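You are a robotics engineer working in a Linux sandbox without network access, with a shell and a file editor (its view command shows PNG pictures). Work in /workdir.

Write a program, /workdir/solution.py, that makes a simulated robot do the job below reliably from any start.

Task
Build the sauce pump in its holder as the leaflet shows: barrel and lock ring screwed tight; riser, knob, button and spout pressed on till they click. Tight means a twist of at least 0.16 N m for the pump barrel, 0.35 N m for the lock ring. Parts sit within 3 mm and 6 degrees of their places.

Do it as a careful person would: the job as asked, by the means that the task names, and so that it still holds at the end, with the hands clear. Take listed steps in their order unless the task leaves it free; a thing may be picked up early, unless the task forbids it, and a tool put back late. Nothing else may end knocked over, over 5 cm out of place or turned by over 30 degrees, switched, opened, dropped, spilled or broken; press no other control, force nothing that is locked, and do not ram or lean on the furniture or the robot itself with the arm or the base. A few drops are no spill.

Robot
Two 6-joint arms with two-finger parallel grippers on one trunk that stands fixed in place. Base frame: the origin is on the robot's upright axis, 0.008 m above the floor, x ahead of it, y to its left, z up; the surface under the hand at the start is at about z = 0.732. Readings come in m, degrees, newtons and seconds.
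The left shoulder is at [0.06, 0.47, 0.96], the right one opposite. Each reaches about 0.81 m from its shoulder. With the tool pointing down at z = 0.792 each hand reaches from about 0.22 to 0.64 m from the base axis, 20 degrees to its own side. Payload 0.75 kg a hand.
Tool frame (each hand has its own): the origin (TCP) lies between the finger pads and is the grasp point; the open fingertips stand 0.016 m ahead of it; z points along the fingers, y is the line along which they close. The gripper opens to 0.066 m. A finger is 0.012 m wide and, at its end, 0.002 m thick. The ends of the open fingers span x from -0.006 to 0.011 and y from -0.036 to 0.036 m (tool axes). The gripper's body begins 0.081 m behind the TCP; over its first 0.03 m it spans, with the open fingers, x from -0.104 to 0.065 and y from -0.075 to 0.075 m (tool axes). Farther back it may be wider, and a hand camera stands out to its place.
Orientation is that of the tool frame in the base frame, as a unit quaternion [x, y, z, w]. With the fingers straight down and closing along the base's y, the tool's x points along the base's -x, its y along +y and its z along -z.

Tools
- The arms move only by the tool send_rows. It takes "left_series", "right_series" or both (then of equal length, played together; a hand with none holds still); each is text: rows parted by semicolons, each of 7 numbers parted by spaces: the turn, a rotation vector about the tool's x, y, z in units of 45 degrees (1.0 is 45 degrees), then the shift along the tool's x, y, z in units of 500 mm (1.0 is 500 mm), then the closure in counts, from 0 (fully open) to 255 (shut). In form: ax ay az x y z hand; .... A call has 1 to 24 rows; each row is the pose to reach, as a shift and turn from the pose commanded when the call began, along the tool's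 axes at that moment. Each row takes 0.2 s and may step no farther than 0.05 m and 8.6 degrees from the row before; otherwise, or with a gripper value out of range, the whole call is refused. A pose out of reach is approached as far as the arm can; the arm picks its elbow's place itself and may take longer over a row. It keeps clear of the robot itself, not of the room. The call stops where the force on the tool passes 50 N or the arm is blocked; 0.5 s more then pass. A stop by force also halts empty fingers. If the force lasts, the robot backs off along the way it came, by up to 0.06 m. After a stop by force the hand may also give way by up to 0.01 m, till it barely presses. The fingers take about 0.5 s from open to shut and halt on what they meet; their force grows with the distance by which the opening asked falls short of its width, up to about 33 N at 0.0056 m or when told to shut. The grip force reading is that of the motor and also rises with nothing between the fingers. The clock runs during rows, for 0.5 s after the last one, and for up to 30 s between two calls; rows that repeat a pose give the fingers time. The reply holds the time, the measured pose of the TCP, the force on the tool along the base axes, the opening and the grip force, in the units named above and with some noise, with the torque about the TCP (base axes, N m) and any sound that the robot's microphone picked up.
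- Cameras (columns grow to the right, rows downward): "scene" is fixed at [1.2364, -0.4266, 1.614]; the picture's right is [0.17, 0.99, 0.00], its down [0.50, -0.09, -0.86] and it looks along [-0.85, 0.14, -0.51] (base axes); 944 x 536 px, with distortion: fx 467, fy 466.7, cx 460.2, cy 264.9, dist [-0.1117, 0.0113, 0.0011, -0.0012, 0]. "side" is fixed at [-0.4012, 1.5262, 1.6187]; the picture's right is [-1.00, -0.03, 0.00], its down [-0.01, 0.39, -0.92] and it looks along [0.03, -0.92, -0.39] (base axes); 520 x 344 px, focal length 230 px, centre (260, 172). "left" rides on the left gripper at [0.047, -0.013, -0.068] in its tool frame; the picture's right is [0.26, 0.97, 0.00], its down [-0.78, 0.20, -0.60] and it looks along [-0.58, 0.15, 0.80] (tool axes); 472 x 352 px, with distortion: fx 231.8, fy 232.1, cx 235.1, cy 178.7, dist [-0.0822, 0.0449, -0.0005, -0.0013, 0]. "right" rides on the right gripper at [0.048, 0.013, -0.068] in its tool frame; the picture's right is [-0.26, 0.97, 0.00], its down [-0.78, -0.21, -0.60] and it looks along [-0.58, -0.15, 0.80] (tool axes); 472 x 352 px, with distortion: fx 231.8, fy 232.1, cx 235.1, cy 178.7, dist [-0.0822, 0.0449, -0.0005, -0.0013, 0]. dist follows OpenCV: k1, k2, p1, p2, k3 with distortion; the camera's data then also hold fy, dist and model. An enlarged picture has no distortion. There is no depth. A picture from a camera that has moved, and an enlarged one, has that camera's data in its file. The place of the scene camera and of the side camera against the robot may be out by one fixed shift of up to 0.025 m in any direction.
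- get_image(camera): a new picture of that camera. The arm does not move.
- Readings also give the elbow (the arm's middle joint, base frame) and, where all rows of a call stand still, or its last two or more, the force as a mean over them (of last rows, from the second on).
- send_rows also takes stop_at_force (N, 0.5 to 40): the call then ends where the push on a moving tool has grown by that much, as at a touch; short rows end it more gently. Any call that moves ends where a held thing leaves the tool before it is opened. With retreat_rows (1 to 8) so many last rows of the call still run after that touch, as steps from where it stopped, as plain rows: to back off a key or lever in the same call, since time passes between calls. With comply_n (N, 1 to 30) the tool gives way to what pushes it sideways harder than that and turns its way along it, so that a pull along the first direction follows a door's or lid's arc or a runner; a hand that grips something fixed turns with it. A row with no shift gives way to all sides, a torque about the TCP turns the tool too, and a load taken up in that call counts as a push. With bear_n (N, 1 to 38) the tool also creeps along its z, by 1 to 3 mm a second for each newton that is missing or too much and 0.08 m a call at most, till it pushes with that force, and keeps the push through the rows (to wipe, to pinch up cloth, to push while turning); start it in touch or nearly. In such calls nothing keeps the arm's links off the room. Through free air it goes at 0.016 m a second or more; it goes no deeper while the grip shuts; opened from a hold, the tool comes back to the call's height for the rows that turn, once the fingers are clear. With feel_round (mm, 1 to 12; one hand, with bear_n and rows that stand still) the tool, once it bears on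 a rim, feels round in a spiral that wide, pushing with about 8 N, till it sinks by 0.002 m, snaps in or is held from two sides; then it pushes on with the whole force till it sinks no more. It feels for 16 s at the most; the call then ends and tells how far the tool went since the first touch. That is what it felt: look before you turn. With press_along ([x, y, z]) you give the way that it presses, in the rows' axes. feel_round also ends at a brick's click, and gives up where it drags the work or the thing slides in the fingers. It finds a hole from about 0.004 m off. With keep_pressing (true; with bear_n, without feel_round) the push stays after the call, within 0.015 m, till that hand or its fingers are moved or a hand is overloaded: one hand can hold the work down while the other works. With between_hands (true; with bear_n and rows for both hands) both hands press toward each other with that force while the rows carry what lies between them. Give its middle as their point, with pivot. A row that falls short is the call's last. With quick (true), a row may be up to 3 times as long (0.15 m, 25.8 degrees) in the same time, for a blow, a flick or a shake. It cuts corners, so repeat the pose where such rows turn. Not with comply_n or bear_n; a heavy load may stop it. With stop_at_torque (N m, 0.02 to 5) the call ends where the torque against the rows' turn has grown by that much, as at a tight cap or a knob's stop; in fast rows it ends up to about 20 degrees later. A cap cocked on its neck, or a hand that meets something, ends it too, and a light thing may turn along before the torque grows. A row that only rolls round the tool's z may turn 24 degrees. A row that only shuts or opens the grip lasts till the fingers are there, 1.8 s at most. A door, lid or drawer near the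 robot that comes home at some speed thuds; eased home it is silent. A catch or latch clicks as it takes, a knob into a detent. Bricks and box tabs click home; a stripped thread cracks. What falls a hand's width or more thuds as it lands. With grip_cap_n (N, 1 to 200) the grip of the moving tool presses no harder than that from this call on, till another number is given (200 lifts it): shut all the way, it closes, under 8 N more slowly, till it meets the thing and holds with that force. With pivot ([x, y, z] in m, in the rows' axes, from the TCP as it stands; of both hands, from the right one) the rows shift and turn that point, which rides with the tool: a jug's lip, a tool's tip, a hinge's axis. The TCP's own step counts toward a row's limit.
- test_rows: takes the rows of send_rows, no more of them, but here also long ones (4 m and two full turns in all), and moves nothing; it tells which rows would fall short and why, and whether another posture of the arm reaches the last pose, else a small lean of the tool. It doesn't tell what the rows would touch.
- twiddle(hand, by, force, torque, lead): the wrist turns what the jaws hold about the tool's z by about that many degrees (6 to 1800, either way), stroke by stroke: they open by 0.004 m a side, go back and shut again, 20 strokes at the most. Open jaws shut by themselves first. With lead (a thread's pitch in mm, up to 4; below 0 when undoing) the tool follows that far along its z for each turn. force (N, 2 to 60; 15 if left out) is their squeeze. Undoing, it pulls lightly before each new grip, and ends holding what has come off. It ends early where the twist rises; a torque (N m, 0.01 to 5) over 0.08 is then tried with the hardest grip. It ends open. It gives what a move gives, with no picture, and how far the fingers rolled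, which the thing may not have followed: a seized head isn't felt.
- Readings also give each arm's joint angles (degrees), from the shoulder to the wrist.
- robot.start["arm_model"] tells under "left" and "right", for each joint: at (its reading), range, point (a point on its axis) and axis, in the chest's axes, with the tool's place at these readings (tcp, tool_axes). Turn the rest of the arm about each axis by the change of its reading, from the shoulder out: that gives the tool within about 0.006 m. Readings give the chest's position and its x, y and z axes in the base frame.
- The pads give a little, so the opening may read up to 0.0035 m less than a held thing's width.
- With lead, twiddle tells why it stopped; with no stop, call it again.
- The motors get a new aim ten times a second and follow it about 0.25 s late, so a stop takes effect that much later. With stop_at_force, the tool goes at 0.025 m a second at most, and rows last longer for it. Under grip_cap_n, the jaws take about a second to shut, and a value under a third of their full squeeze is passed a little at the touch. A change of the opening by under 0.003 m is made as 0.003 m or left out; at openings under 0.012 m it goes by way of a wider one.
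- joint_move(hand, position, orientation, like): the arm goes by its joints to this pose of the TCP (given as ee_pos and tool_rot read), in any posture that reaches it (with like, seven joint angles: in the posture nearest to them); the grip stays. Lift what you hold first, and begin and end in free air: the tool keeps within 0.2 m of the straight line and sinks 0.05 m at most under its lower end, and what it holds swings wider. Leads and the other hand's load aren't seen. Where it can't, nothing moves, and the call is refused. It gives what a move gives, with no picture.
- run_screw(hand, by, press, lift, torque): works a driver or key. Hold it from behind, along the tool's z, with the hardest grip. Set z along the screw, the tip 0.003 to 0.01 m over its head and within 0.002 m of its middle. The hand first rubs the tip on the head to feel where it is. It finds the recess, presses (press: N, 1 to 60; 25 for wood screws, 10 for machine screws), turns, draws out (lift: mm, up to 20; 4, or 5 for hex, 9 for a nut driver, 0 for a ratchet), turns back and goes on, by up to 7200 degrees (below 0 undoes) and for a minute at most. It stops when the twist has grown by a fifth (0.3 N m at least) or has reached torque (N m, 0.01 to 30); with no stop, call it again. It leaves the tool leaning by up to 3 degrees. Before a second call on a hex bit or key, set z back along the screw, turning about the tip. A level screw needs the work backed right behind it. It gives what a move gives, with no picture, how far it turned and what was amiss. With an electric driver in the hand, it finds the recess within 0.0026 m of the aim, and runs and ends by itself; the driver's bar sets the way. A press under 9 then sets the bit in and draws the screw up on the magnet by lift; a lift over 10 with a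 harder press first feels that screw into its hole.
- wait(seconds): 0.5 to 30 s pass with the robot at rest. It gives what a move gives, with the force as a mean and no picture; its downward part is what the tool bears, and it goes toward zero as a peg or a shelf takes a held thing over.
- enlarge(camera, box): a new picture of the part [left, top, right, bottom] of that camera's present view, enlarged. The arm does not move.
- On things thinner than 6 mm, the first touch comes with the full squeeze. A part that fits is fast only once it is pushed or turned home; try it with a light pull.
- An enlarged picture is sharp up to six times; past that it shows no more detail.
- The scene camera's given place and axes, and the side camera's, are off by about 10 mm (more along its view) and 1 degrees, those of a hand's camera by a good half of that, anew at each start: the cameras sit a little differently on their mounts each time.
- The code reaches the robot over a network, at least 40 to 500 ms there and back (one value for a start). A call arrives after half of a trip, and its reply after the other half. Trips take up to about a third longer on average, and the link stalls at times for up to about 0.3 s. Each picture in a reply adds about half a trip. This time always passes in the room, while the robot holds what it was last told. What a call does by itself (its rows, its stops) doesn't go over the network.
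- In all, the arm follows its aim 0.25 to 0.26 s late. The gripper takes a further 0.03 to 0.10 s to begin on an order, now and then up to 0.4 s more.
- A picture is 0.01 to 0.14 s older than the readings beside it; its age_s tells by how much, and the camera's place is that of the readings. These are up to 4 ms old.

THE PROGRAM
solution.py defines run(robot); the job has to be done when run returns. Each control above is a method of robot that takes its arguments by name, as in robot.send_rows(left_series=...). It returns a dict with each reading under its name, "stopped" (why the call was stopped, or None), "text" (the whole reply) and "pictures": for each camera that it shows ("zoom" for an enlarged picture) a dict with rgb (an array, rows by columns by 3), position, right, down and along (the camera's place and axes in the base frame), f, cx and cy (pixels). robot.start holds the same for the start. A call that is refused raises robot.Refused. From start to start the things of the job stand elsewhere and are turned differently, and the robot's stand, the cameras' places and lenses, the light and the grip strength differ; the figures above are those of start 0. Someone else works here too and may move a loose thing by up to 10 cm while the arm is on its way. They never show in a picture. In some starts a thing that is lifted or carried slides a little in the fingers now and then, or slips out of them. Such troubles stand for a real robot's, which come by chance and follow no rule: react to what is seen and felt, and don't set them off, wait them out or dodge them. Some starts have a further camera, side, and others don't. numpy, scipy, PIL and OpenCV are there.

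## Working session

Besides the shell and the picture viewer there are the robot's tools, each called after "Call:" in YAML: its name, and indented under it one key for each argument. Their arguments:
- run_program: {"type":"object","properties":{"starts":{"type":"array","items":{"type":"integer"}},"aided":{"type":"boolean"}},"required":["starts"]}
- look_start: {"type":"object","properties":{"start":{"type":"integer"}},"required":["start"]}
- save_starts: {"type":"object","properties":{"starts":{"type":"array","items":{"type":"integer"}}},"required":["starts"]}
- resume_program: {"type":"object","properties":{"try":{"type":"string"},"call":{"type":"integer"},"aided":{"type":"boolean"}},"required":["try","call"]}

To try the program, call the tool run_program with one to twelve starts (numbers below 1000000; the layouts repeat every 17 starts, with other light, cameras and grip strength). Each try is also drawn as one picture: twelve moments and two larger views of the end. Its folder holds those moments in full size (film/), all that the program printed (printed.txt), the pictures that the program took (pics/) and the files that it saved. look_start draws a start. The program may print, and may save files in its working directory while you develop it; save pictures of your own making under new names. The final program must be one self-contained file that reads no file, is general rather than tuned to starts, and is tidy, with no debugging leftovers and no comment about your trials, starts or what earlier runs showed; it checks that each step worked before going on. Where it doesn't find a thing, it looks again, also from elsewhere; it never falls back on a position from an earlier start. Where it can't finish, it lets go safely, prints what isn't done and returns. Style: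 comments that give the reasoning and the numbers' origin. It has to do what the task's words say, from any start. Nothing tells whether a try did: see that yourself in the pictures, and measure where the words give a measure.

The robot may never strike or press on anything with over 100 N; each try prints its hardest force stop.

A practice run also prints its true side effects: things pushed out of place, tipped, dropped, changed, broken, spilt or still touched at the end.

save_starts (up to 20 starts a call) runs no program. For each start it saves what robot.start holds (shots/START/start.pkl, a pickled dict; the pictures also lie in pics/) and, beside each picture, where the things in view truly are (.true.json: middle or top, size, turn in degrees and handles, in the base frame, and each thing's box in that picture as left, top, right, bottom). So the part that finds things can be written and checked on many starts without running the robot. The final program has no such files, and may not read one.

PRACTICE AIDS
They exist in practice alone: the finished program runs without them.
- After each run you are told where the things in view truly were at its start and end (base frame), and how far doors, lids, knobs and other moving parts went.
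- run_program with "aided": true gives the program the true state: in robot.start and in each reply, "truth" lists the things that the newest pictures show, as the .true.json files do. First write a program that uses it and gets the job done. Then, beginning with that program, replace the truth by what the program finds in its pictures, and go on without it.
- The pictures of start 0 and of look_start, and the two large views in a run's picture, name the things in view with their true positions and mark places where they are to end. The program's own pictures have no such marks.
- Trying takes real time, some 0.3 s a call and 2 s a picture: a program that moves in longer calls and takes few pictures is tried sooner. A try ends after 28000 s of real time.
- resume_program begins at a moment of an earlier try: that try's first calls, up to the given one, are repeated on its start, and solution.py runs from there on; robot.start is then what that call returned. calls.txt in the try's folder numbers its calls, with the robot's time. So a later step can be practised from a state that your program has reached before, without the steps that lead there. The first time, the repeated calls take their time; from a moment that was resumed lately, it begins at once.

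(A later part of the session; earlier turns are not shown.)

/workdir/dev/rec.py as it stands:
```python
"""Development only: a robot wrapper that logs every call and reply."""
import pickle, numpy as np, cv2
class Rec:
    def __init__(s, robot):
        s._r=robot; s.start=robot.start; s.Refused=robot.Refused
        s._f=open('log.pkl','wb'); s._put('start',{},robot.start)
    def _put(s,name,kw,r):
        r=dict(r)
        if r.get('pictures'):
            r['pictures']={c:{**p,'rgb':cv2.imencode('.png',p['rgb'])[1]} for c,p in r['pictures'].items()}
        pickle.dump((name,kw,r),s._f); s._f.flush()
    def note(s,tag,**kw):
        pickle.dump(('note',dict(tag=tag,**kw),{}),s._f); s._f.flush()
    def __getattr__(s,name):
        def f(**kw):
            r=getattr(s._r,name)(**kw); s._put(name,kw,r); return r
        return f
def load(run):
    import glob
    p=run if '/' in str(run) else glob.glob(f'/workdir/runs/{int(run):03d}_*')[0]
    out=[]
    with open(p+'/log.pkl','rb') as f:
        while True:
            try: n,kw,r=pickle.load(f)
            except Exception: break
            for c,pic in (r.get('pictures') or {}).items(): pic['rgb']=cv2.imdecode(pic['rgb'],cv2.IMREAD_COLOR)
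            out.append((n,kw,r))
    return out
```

```bash
mkdir -p /workdir/src; cd /workdir
cat > src/a_geometry.py <<'E'
import cv2
import numpy as np
from scipy.spatial.distance import cdist
from scipy.spatial.transform import Rotation

# Lengths are in metres and poses are 4 x 4 matrices in the base frame, unless a name says otherwise.
MM = 0.001
UP = np.array([0.0, 0.0, 1.0])


class Trouble(Exception):
    """A step did not work out."""


# ---------------------------------------------------------------- geometry

def rot(vector):
    return cv2.Rodrigues(np.asarray(vector, float))[0]


def rotvec(matrix):
    return Rotation.from_matrix(matrix).as_rotvec()


def rot_x(degrees):
    return rot([np.radians(degrees), 0, 0])


def rot_y(degrees):
    return rot([0, np.radians(degrees), 0])


def rot_z(degrees):
    return rot([0, 0, np.radians(degrees)])


def pose(rotation=np.eye(3), position=(0, 0, 0)):
    result = np.eye(4)
    result[:3, :3], result[:3, 3] = rotation, position
    return result


def inverse(frame):
    return pose(frame[:3, :3].T, -frame[:3, :3].T @ frame[:3, 3])


def apply(frame, points):
    return np.asarray(points) @ frame[:3, :3].T + frame[:3, 3]


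def shifted(frame, shift):
    return pose(frame[:3, :3], frame[:3, 3] + shift)


def turned(frame, rotation, about):
    return pose(rotation @ frame[:3, :3], about + rotation @ (frame[:3, 3] - about))


def unit(vectors):
    return vectors / np.maximum(np.linalg.norm(vectors, axis=-1, keepdims=True), 1e-12)


def length(vector):
    return float(np.linalg.norm(vector))


def angle_between(a, b):
    return float(np.degrees(np.arctan2(length(np.cross(a, b)), np.dot(a, b))))


def bearing(vector):
    return float(np.degrees(np.arctan2(vector[1], vector[0])))


def wrap(degrees):
    return (degrees + 180) % 360 - 180


def between(start, end, share):
    turn = rotvec(start[:3, :3].T @ end[:3, :3])
    return pose(start[:3, :3] @ rot(turn * share), start[:3, 3] + share * (end[:3, 3] - start[:3, 3]))


def distance(a, b):
    """Metres and degrees between two poses."""
    return length(a[:3, 3] - b[:3, 3]), np.degrees(length(rotvec(a[:3, :3].T @ b[:3, :3])))


def tool_pose(position, heading, lean, roll=0):
    """Fingers pointing down, then leant so that their tips point toward the heading."""
    return pose(rot_z(heading) @ rot_y(-lean) @ np.diag([-1.0, 1.0, -1.0]) @ rot_z(roll), position)
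E
cat > src/b_arm.py <<'E'


# ---------------------------------------------------------------- arms

# Link lengths and joint ranges as in robot.start["arm_model"], whose third joint is a dummy.
JOINTS = [0, 1, 3, 4, 5, 6]
UPPER_ARM = np.array([0.06, 0.0, 0.30])
FOREARM, HAND = 0.30, 0.1997
# The ranges are narrowed to stay clear of the stretched elbow and the straight wrist.
LOWEST = np.radians([-120, -70, 24, -110, 14, -171])
HIGHEST = np.radians([120, 68, 165, 110, 122, 171])
FULL_GAP = 0.066


class Arm:
    """One arm. Poses and joints given to it are true ones: its calibration turns them into the motors' terms."""

    def __init__(self, robot, name):
        self.robot, self.name = robot, name
        self.side = 1 if name == "left" else -1
        self.shoulder = np.array([0.06, 0.47 * self.side, 0.96])
        self.offset = np.zeros(6)
        self.closure = 0
        self.read(robot.start)
        self.aim = self.motors.copy()
        self.given_mount = inverse(self.forward(self.motors)) @ given_place(robot.start["pictures"][name])
        self.mount = self.given_mount

    def chain(self, q):
        """The tool's pose, and a point on each joint's axis and its direction. The left arm mirrors the right."""
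        s = -self.side
        r = rot([0, 0, s * q[0]])
        axes = [s * UP, r[:, 1], r[:, 1]]
        r = r @ rot([0, q[1], 0])
        elbow = self.shoulder + r @ UPPER_ARM
        r = r @ rot([0, q[2] - np.pi / 2, 0])
        wrist = elbow + FOREARM * r[:, 0]
        axes.append(s * r[:, 0])
        r = r @ rot([s * q[3], 0, 0])
        axes.append(r[:, 1])
        r = r @ rot([0, q[4], 0])
        axes.append(s * r[:, 0])
        r = r @ rot([s * q[5], 0, 0])
        tool = pose(np.column_stack([-r[:, 2], r[:, 1], r[:, 0]]), wrist + HAND * r[:, 0])
        return tool, np.array([self.shoulder, self.shoulder, elbow, wrist, wrist, wrist]), np.array(axes)

    def forward(self, q):
        return self.chain(q)[0]

    def solve(self, tools):
        """Joints (elbow up, wrist bent down) for one pose or a stack of them, and whether they are in range."""
        tools = np.asarray(tools)
        reach = tools[..., :3, 3] - HAND * tools[..., :3, 2] - self.shoulder
        heading = np.arctan2(reach[..., 1], reach[..., 0])
        out, span = np.hypot(reach[..., 0], reach[..., 1]), np.linalg.norm(reach, axis=-1)
        upper, crank = length(UPPER_ARM), np.arctan2(UPPER_ARM[0], UPPER_ARM[2])
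        bend = np.arccos(np.clip((span ** 2 - upper ** 2 - FOREARM ** 2) / (2 * upper * FOREARM), -1, 1))
        rise = np.arctan2(FOREARM * np.sin(bend), upper + FOREARM * np.cos(bend))
        q1, q2 = np.arctan2(out, reach[..., 2]) - rise - crank, bend + crank
        pitch = q1 + q2 - np.pi / 2
        along = np.stack([np.cos(heading) * np.cos(pitch), np.sin(heading) * np.cos(pitch), -np.sin(pitch)], -1)
        across = np.stack([-np.sin(heading), np.cos(heading), 0 * heading], -1)
        normal = np.cross(along, across)
        x, y, z = (tools[..., :3, k] for k in range(3))
        q3 = np.arctan2((z * across).sum(-1), -(z * normal).sum(-1))
        q4 = np.arccos(np.clip((z * along).sum(-1), -1, 1))
        q5 = np.arctan2((y * along).sum(-1), -(x * along).sum(-1))
        s = -self.side
        q = np.stack([s * heading, q1, q2, s * q3, q4, s * q5], -1)
        return q, np.all((q > LOWEST) & (q < HIGHEST), axis=-1)

    def reaches(self, tools):
        return bool(np.all(self.solve(tools)[1]))

    @property
    def q(self):
        return self.motors + self.offset

    @property
    def tool(self):
        return self.forward(self.q)

    def read(self, reply):
        """Take in a reply. The joints read to 0.1 degrees only, so the TCP's place (0.1 mm) sharpens them."""
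        self.reply = reply
        coarse = np.radians(np.array(reply[self.name + "_joint angles"])[JOINTS])
        tool, points, axes = self.chain(coarse)
        lever = np.cross(axes, tool[:3, 3] - points).T
        miss = np.array(reply[self.name + "_ee_pos"]) - tool[:3, 3]
        self.motors = coarse + lever.T @ np.linalg.solve(lever @ lever.T + 0.02 * np.eye(3), miss)
        self.gap = reply[self.name + "_finger_gap"]
        self.force = np.array(reply[self.name + "_ft_force"])

    def friction(self, q):
        """How far each joint stays beyond its aim when it turns forward and when it turns backward.

        Measured on both arms. The shoulder's lag grows with the wrist's distance, that is with its load.
        """
        reach = UPPER_ARM[0] * np.cos(q[1]) + UPPER_ARM[2] * np.sin(q[1]) + FOREARM * np.sin(q[1] + q[2])
        load = 17 * reach - 1.2
        return (np.radians([-0.18, 0.07 * load - 0.3, 0.0, -0.22, -0.2, -0.28]),
                np.radians([0.16, 0.21 * load + 0.9, 0.8, 0.2, 0.25, 0.2]))

    def aims_for(self, path):
        """Aims that make the joints pass through path: each leads its joint by the friction in that direction."""
        aims, aim, last = [], self.aim, self.motors
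        for q in np.asarray(path) - self.offset:
            forward, backward = self.friction(q)
            moving = np.abs(q - last) > np.radians(0.03)
            aim = np.where(moving, q - np.where(q > last, forward, backward), aim)
            last = np.where(moving, q, last)
            aims.append(aim)
        return aims

    def send(self, aims, **options):
        """Play aims as rows, split so that no row steps too far. Returns why the call stopped, or None."""
        rows, last = [], self.aim
        for aim in aims:
            shift, turn = distance(self.forward(last), self.forward(aim))
            pieces = int(max(shift / 0.046, turn / 8.0)) + 1
            rows += [last + (aim - last) * (k + 1) / pieces for k in range(pieces)]
            last = aim
        for first in range(0, len(rows), 24):
            origin, text = inverse(self.forward(self.aim)), []
            for aim in rows[first:first + 24]:
                step = origin @ self.forward(aim)
                numbers = np.r_[np.degrees(rotvec(step[:3, :3])) / 45, step[:3, 3] / 0.5]
                text.append(" ".join(f"{n:.5f}" for n in numbers) + f" {self.closure}")
            self.aim = aim
            self.read(self.robot.send_rows(**{self.name + "_series": ";".join(text)}, **options))
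            if self.reply["stopped"]:
                self.aim = self.motors - np.mean(self.friction(self.motors), axis=0)
                return self.reply["stopped"]
        return None

    def follow(self, path, **options):
        """Go through a list of joint postures in free air."""
        stopped = self.send(self.aims_for(path), **options)
        # A free joint lies within its friction band, which keeps the idea of the aim from drifting.
        forward, backward = self.friction(self.motors)
        slack = np.radians(0.15)
        self.aim = np.clip(self.aim, self.motors - backward - slack, self.motors - forward + slack)
        return stopped

    def line(self, start, goal, step=0.03):
        shift, turn = distance(start, goal)
        count = int(max(shift / step, turn / 7)) + 1
        return self.solve([between(start, goal, (k + 1) / count) for k in range(count)])[0]

    def arc(self, start, goal, step=0.04):
        """Postures from start to goal with all joints turning evenly, which never leaves their ranges."""
        coarse = [self.forward(start + (goal - start) * k / 8) for k in range(9)]
        shift, turn = np.max([distance(a, b) for a, b in zip(coarse, coarse[1:])], axis=0) * 8
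        count = int(max(shift / step, turn / 7.5)) + 1
        return np.array([start + (goal - start) * (k + 1) / count for k in range(count)])

    def move(self, goal, step=0.03, **options):
        return self.follow(self.line(self.tool, goal, step), **options)

    def swing(self, goal):
        return self.follow(self.arc(self.q, self.solve(goal)[0]))

    def set_gap(self, gap, **options):
        self.closure = int(round(255 * (1 - np.clip(gap / FULL_GAP, 0, 1))))
        self.send([self.aim], **options)

    def picture(self):
        return View(self.robot.get_image(camera=self.name)["pictures"][self.name], self)
E
cat > src/c_view.py <<'E'


# ---------------------------------------------------------------- pictures

def given_place(picture):
    """The camera's pose as the robot reckons it (x right, y down, z along)."""
    u, _, v = np.linalg.svd(np.column_stack([picture["right"], picture["down"], picture["along"]]))
    return pose(u @ v, picture["position"])


class View:
    """A picture of a hand camera, with its true place."""

    def __init__(self, picture, arm):
        self.arm, self.gap, self.rgb = arm, arm.gap, picture["rgb"]
        self.focal = np.array([picture["f"], picture.get("fy", picture["f"])])
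        self.centre = np.array([picture["cx"], picture["cy"]])
        self.dist = np.array(picture.get("dist", np.zeros(5)), float)
        self.motors = arm.solve(given_place(picture) @ inverse(arm.given_mount))[0]
        self.locate()

    def locate(self):
        self.tool = self.arm.forward(self.motors + self.arm.offset)
        self.place = self.tool @ self.arm.mount
        self.eye = self.place[:3, 3]

    def project(self, points):
        """Pixels of points; those behind the camera or far off its axis come out beyond the picture."""
        local = (points - self.eye) @ self.place[:3, :3]
        depth = np.maximum(local[..., 2], 1e-3)
        x, y = local[..., 0] / depth, local[..., 1] / depth
        if self.dist.any():
            k1, k2, p1, p2, k3 = self.dist
            r2 = np.minimum(x * x + y * y, 2.2)
            scale = 1 + r2 * (k1 + r2 * (k2 + r2 * k3))
            x, y = (x * scale + 2 * p1 * x * y + p2 * (r2 + 2 * x * x),
                    y * scale + 2 * p2 * x * y + p1 * (r2 + 2 * y * y))
        return np.stack([x, y], -1) * self.focal + self.centre

    def rays(self, pixels):
        """Directions in the camera's own axes."""
        matrix = np.array([[self.focal[0], 0, self.centre[0]], [0, self.focal[1], self.centre[1]], [0, 0, 1]])
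        flat = cv2.undistortPointsIter(np.asarray(pixels, float).reshape(-1, 1, 2), matrix, self.dist,
                                       None, None, (cv2.TERM_CRITERIA_COUNT, 12, 0)).reshape(-1, 2)
        return np.c_[flat, np.ones(len(flat))]

    def contains(self, pixels, margin=2):
        size = np.array(self.rgb.shape[1::-1])
        return np.all((pixels >= margin) & (pixels <= size - 1 - margin), axis=-1)
E
cat > src/d_calibrate.py <<'E'


# ---------------------------------------------------------------- calibration
# The readings are off mainly by a fixed error in each joint and in each camera's mount. The veins of the table
# top, seen from many postures, must fall on one plane: that gives these errors and the table's height.

def vein_features(view, clear, table):
    """SIFT features of the table top as seen from straight above: their places, descriptors and rays."""
    cell, half = 0.0012, 0.30
    foot = view.eye + 0.12 * unit(view.place[:3, 2] * [1, 1, 0])
    x, y = np.meshgrid(np.arange(max(foot[0] - half, 0.2), min(foot[0] + half, 0.8), cell),
                       np.arange(foot[1] - half, foot[1] + half, cell), indexing="ij")
    grid = np.stack([x, y, np.full_like(x, table)], -1)
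    pixels = view.project(grid).astype(np.float32)
    steep = (view.eye[2] - table) > 0.55 * np.linalg.norm(grid - view.eye, axis=-1)
    usable = cv2.remap(clear, pixels, None, cv2.INTER_NEAREST) * steep
    grey = cv2.remap(view.rgb.sum(-1, dtype=np.float32), pixels, None, cv2.INTER_CUBIC,
                     borderMode=cv2.BORDER_REPLICATE)
    grey = np.log(grey.clip(30))
    grey = np.clip(128 + 400 * (grey - cv2.blur(grey, (41, 41))), 0, 255).astype(np.uint8)
    sift = cv2.SIFT_create(contrastThreshold=0.03)
    keys = sift.detect(grey, cv2.erode(usable.astype(np.uint8), np.ones((7, 7))))
    keys, descriptors = sift.compute(grey, sorted(keys, key=lambda key: -key.response)[:700])
    if len(keys) < 20:
        return None
    # SIFT finds features on a doubled picture and reports them a quarter pixel too far.
    cells = np.array([key.pt[::-1] for key in keys]) - 0.25
    places = np.c_[grid[0, 0, :2] + cells * cell, np.full(len(keys), table)]
    return places, descriptors, view.rays(view.project(places))


def vein_matches(views, table):
    """For each feature seen twice: the numbers of the two views and the two rays."""
    features = []
    for view in views:
        features.append(vein_features(view, view.clear, table))
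    matches = []
    for i, a in enumerate(features):
        for j, b in enumerate(features[:i]):
            if a is None or b is None:
                continue
            # Errors of 6 degrees move a point by up to 4 cm in each view.
            cost = np.where(cdist(a[0], b[0]) < 0.08, 2 - 2 * unit(a[1]) @ unit(b[1]).T, 4)
            best, second = np.partition(cost, 1, axis=1)[:, :2].T
            rows = np.nonzero((best < 0.55 * second) & (second < 4))[0]
            if len(rows) < 10:
                continue
            columns = cost[rows].argmin(1)
            _, inliers = cv2.findHomography(a[0][rows, :2], b[0][columns, :2], cv2.RANSAC, 0.0015)
            if inliers is not None and inliers.sum() >= 10:
                keep = inliers.ravel() > 0
                matches += [(i, j, p, q) for p, q in zip(a[2][rows[keep]], b[2][columns[keep]])]
    return [np.array(column) for column in zip(*matches)]


def calibrate(arms, views, table):
    """Fit joint offsets and camera mounts. Returns the table's height and the median miss of the matches."""
    first, second, rays_a, rays_b = vein_matches(views, table)
    # Spread of each unknown: joints 2 degrees, mount 6 mm and 0.6 degrees, table 15 mm.
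    spread = np.r_[np.tile([0.035] * 6 + [0.006] * 3 + [0.01] * 3, len(arms)), 0.015]
    # All matches of a view share its encoder steps, so busy views must not outweigh the others.
    load = np.bincount(np.r_[first, second], minlength=len(views))
    weight = 1 / (0.0005 * np.sqrt(1 + (load[first] + load[second]) / 60))

    def misses(x):
        for arm, own in zip(arms, x[:-1].reshape(-1, 12)):
            arm.offset = own[:6]
            arm.mount = pose(rot(own[9:]) @ arm.given_mount[:3, :3], arm.given_mount[:3, 3] + own[6:9])
        for view in views:
            view.locate()
        places, height, spots = np.array([view.place for view in views]), table + x[-1], []
        for index, rays in ((first, rays_a), (second, rays_b)):
            eyes, ways = places[index, :3, 3], np.einsum("nij,nj->ni", places[index, :3, :3], rays)
            spots.append(eyes[:, :2] + ways[:, :2] * ((height - eyes[:, 2]) / ways[:, 2])[:, None])
        return (spots[0] - spots[1]) * 0.3 / (places[:, 2, 3].mean() - height)

    x = np.zeros(len(spread))
    for tolerance in (0.03, 0.01, 0.004, 0.002, 0.001, 0.001, 0.001, 0.001):
        miss = misses(x)
        slopes = np.stack([misses(x + 1e-5 * step) - miss for step in np.eye(len(x))], -1) / 1e-5
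        trust = (weight / np.sqrt(1 + (np.linalg.norm(miss, axis=1) / tolerance) ** 2))[:, None]
        a = np.vstack([(slopes * trust[..., None]).reshape(-1, len(x)), np.diag(1 / spread)])
        x = x - np.linalg.lstsq(a, np.r_[(miss * trust).ravel(), x / spread], rcond=None)[0]
    return table + x[-1], float(np.median(np.linalg.norm(misses(x), axis=1)))
E
cat > dev/build.py <<'E'
"""python3 dev/build.py [main file]: concatenates src/*.py (and an experiment's main) into solution.py and dev/sol.py"""
import sys,glob
src=''.join(open(f).read() for f in sorted(glob.glob('/workdir/src/*.py')))
open('/workdir/dev/sol.py','w').write(src)
if len(sys.argv)>1:
    src+="\n\nimport sys\nsys.path.insert(0,'/workdir/dev')\nfrom rec import Rec\n"+open(sys.argv[1]).read()
open('/workdir/solution.py','w').write(src)
E
python3 dev/build.py; python3 - <<'E'
import sys,pickle,time; sys.path.insert(0,'/workdir/dev')
from sol import *
from rec import load
np.set_printoptions(precision=2,suppress=True,linewidth=200)
L=load('runs/008_start0')
class R: start=L[0][2]
arms=[Arm(R,'left'),Arm(R,'right')]
for a in arms:
    q=np.radians([20,30,70,25,50,-100]); print(np.degrees(a.solve(a.forward(q))[0]))
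    # mismatch of FK against readings, in tool frame
    d=[]
    for n,kw,r in L:
        if 'left_ee_pos' in r:
            T=a.forward(np.radians(np.array(r[a.name+'_joint angles'])[JOINTS])); d.append(np.r_[T[:3,:3].T@(r[a.name+'_ee_pos']-T[:3,3])*1e3,np.degrees(rotvec(T[:3,:3].T@Rotation.from_quat(r[a.name+'_tool_rot']).as_matrix()))])
    d=np.array(d); print(d.mean(0),d.std(0))
E
```

```text
[  20.   30.   70.   25.   50. -100.]
[ 0.2  -0.06 -0.05  0.01 -0.04 -0.03] [0.29 0.26 0.34 0.05 0.07 0.06]
[  20.   30.   70.   25.   50. -100.]
[ 0.29  0.14  0.21 -0.01 -0.    0.02] [0.26 0.26 0.31 0.05 0.05 0.04]
```

```bash
cd /workdir; python3 - <<'E'
s=open('src/b_arm.py').read()
s+='''
    def close_up(self, points, margin=1.15):
        """An enlarged picture that just holds these points, or a plain one if they are spread widely."""
        plain = View(self.robot.start["pictures"][self.name], self, self.motors)
        pixels, size = plain.project(points), np.array(plain.rgb.shape[1::-1])
        low, high = np.clip(pixels.min(0), 0, size), np.clip(pixels.max(0), 0, size)
        half = size / 2 * max(margin * np.max((high - low) / size), 1 / 6)
        if half[0] > 0.42 * size[0]:
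            return self.picture()
        middle = np.clip((low + high) / 2, half, size - half)
        box = [int(round(n)) for n in np.r_[middle - half, middle + half]]
        return View(self.robot.enlarge(camera=self.name, box=box)["pictures"]["zoom"], self)
'''
open('src/b_arm.py','w').write(s)
s=open('src/c_view.py').read()
s=s.replace("def __init__(self, picture, arm):","def __init__(self, picture, arm, motors=None):").replace("self.motors = arm.solve(given_place(picture) @ inverse(arm.given_mount))[0]","self.motors = arm.solve(given_place(picture) @ inverse(arm.given_mount))[0] if motors is None else motors")
open('src/c_view.py','w').write(s)
E
cat > dev/exp_model.py <<'E'
import pickle,time
def run(robot):
    robot=Rec(robot); rng=np.random.default_rng(1)
    arms=[Arm(robot,'left'),Arm(robot,'right')]
    park=lambda a:a.swing(tool_pose([0.3,0.5*a.side,1.05],0,0))
    for a in arms: park(a)
    views=[]
    for a in arms:
        vs=[]
        while len(vs)<16:
            p=np.array([rng.uniform(0.28,0.55),a.side*rng.uniform(-0.05,0.42),rng.uniform(0.92,1.02)])
            T=tool_pose(p,bearing(p-a.shoulder)+rng.uniform(-50,50),rng.uniform(-25,15),rng.uniform(-130,130))
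            if not a.reaches(T): continue
            a.swing(T); vs.append(a.picture())
        g=np.percentile([v.rgb.max(-1) for v in vs],75,axis=0)
        for v in vs: v.clear=cv2.erode((g>80).astype(np.uint8),np.ones((9,9)))
        views+=vs; park(a)
    t=time.time(); table,miss=calibrate(arms,views,0.738); print(table,miss,time.time()-t)
    for a in arms: print(np.degrees(a.offset).round(2),((a.mount-a.given_mount)[:3,3]*1e3).round(1))
    out=[]
    def keep(tag,v): out.append(dict(tag=tag,rgb=v.rgb,place=v.place,focal=v.focal,centre=v.centre,dist=v.dist,tool=v.tool,gap=v.gap,arm=v.arm.name,tools=[a.tool for a in arms],gaps=[a.gap for a in arms]))
    def lookpose(a,X,head,ang,dist,beta):
        T=tool_pose([0,0,0],head,ang-beta); d=rot_z(head)@rot_y(-ang)@-UP
        return shifted(T,X-d*dist-T[:3,:3]@a.mount[:3,3])
    def hop(a,T):
        a.move(shifted(a.tool,[0,0,max(0,0.95-a.tool[2,3])])) if a.reaches(shifted(a.tool,[0,0,max(0,0.95-a.tool[2,3])])) else None
        U=shifted(T,[0,0,max(0,0.95-T[2,3])])
        if a.reaches(U): a.swing(U)
        a.swing(T)
    things=robot.start['truth']+[dict(name='holder',centre=[0.475,0.03,0.74],size=[.18,.13,.02]),dict(name='board',centre=[0.553,-0.225,0.743],size=[.21,.09,.02])]
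    seen=set()
    for a in arms:
        for th in things:
            X=np.array(th['centre']); n=th['name']
            if n in seen or (X[1]>0)!=(a.side>0): continue
            seen.add(n); r=max(th['size'])/2; dist=0.2 if r<0.06 else 0.27
            for ang,beta,dh in((5,15,0),(40,18,-35),(66,18,10)):
                for e in(0,15,-15,30,-30,45,-45,70,-70):
                    T=lookpose(a,X,bearing(X-a.shoulder)+dh+e,ang,dist,beta)
                    if a.reaches(T) and (T[:3,3]+T[:3,2]*-0.07)[0]>0.22:
                        hop(a,T); c=a.tool@a.mount
                        keep(n,a.close_up(X+r*np.array([c[:3,0],-c[:3,0],c[:3,1],-c[:3,1]]),1.3)); break
        hop(a,tool_pose([0.3,0.5*a.side,1.05],0,0))
    L,R=arms
    for a in arms:
        a.swing(tool_pose([0.4,0.35*a.side,0.9],0,0))
        for g in(0.066,0.044,0.022,0):
            a.set_gap(g); robot.wait(seconds=0.5); a.read(robot.wait(seconds=0.5)); print(g,a.gap); keep('own',a.picture())
        a.set_gap(0.066)
    X=np.array([0.42,0.06,0.98])
    for head,lean,g in((-90,0,0.066),(-90,0,0),(0,0,0.066),(-45,0,0.066),(-90,45,0.066)):
        L.swing(tool_pose(X,head,lean)); L.set_gap(g)
        R.swing(lookpose(R,X+[0,0,0.03],90,85,0.3,30)); c=R.tool@R.mount
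        keep('grip',R.close_up(X+[0,0,0.06]+0.09*np.array([c[:3,0],-c[:3,0],c[:3,1],-c[:3,1]]),1))
        keep('tips',R.close_up(X+[0,0,0.02]+0.04*np.array([c[:3,0],-c[:3,0],c[:3,1],-c[:3,1]]),1))
    pickle.dump(dict(out=out,table=table,cal=[(a.offset,a.mount) for a in arms]),open('model.pkl','wb'))
E
python3 dev/build.py dev/exp_model.py
```

```text
(no output)
```

Call:
run_program:
  starts: [0]
  aided: true

```text
start 0: the program ran to its end; ended at 472 s after 294 calls; force stops 0; side effects: none; picture: runs/009_start0/film.png
truly, at the start (base frame, m): valve block middle [0.311, 0.306, 0.749], turned 107.0 degrees; valve ball middle [0.617, -0.13, 0.74], turned 30.0 degrees; valve ball middle [0.635, -0.217, 0.74], turned -135.0 degrees; return spring middle [0.582, 0.163, 0.754], turned 159.0 degrees; piston middle [0.398, -0.056, 0.785], turned -65.0 degrees; rod guide middle [0.35, 0.151, 0.744], turned 177.0 degrees; pump lid middle [0.369, -0.186, 0.739], turned -90.0 degrees; portion ring middle [0.251, -0.091, 0.736], turned 17.0 degrees; portion ring middle [0.447, -0.294, 0.736], turned -92.0 degrees; pump barrel middle [0.311, 0.051, 0.757], turned -131.0 degrees; riser pipe middle [0.595, -0.039, 0.747], turned 12.0 degrees; lock ring middle [0.484, 0.354, 0.743], turned -135.0 degrees; pump knob middle [0.324, -0.052, 0.743], turned -128.0 degrees; colour button middle [0.645, -0.374, 0.739], turned 115.0 degrees; spout middle [0.619, -0.291, 0.746], turned -27.0 degrees
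truly, at the end (base frame, m): valve block middle [0.311, 0.306, 0.749], turned 107.0 degrees; valve ball middle [0.617, -0.13, 0.74], turned 30.0 degrees; valve ball middle [0.635, -0.217, 0.74], turned -135.0 degrees; return spring middle [0.582, 0.163, 0.754], turned 159.0 degrees; piston middle [0.398, -0.056, 0.785], turned -65.0 degrees; rod guide middle [0.35, 0.151, 0.744], turned 177.0 degrees; pump lid middle [0.369, -0.186, 0.739], turned -90.0 degrees; portion ring middle [0.251, -0.091, 0.736], turned 17.0 degrees; portion ring middle [0.447, -0.294, 0.736], turned -92.0 degrees; pump barrel middle [0.311, 0.051, 0.757], turned -131.0 degrees; riser pipe middle [0.595, -0.039, 0.747], turned 12.0 degrees; lock ring middle [0.484, 0.354, 0.743], turned -135.0 degrees; pump knob middle [0.324, -0.052, 0.743], turned -128.0 degrees; colour button middle [0.645, -0.374, 0.739], turned 115.0 degrees; spout middle [0.619, -0.291, 0.746], turned -27.0 degrees; drying board middle [0.553, -0.225, 0.743], turned -86.0 degrees
0.7322404693643371 0.0005307006093545493 4.616355657577515
[-0.89 -0.2  -0.03  1.25  0.57 -3.72] [-5.  -3.8 -0.6]
[-0.31  0.37 -0.7   1.64 -1.2  -0.94] [ 1.1  1.5 -2.1]
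0.066 0.066
0.044 0.044
0.022 0.022
0 0.0
0.066 0.066
0.044 0.044
0.022 0.022
0 0.0
```

```bash
cd /workdir; cat > dev/util.py <<'E'
import cv2, numpy as np
def sheet(ims,path,cols=4,size=None,labels=None):
    size=size or ims[0].shape[1::-1]; ims=[cv2.resize(np.ascontiguousarray(i),size,interpolation=cv2.INTER_AREA) for i in ims]
    if labels:
        for i,l in zip(ims,labels): cv2.putText(i,str(l),(4,16),0,0.5,(255,255,0),1,cv2.LINE_AA)
    ims+=[ims[0]*0]*(-len(ims)%cols)
    cv2.imwrite(path,np.vstack([np.hstack(ims[k:k+cols]) for k in range(0,len(ims),cols)])[...,::-1])
def gam(im,g=0.7): return (255*(im/255.)**g).astype(np.uint8)
E
python3 - <<'E'
import sys,pickle; sys.path.insert(0,'/workdir/dev')
from util import *
D=pickle.load(open('runs/009_start0/model.pkl','rb'))['out']
print([(i,d['tag']) for i,d in enumerate(D)])
P=[(i,d) for i,d in enumerate(D) if d['tag'] not in('own','grip','tips')]
for k in range(0,len(P),16):
    sheet([gam(d['rgb'][::-1,::-1],0.8) for i,d in P[k:k+16]],f'tmp/m{k//16}.png',4,(472,352),[f"{i} {d['tag']}" for i,d in P[k:k+16]])
P=[(i,d) for i,d in enumerate(D) if d['tag'] in('own','grip','tips')][4:]
sheet([gam(d['rgb'],0.55) for i,d in P],f'tmp/g.png',4,(472,352),[f"{i} {d['tag']}" for i,d in P])
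E
```

```text
[(0, 'valve block'), (1, 'valve block'), (2, 'valve block'), (3, 'return spring'), (4, 'return spring'), (5, 'rod guide'), (6, 'rod guide'), (7, 'rod guide'), (8, 'pump barrel'), (9, 'pump barrel'), (10, 'pump barrel'), (11, 'lock ring'), (12, 'lock ring'), (13, 'lock ring'), (14, 'holder'), (15, 'holder'), (16, 'valve ball'), (17, 'valve ball'), (18, 'piston'), (19, 'piston'), (20, 'piston'), (21, 'pump lid'), (22, 'pump lid'), (23, 'pump lid'), (24, 'portion ring'), (25, 'portion ring'), (26, 'portion ring'), (27, 'riser pipe'), (28, 'riser pipe'), (29, 'pump knob'), (30, 'pump knob'), (31, 'pump knob'), (32, 'colour button'), (33, 'colour button'), (34, 'spout'), (35, 'spout'), (36, 'board'), (37, 'board'), (38, 'board'), (39, 'own'), (40, 'own'), (41, 'own'), (42, 'own'), (43, 'own'), (44, 'own'), (45, 'own'), (46, 'own'), (47, 'grip'), (48, 'tips'), (49, 'grip'), (50, 'tips'), (51, 'grip'), (52, 'tips'), (53, 'grip'), (54, 'tips'), (55, 'grip'), (56, 'tips')]
```

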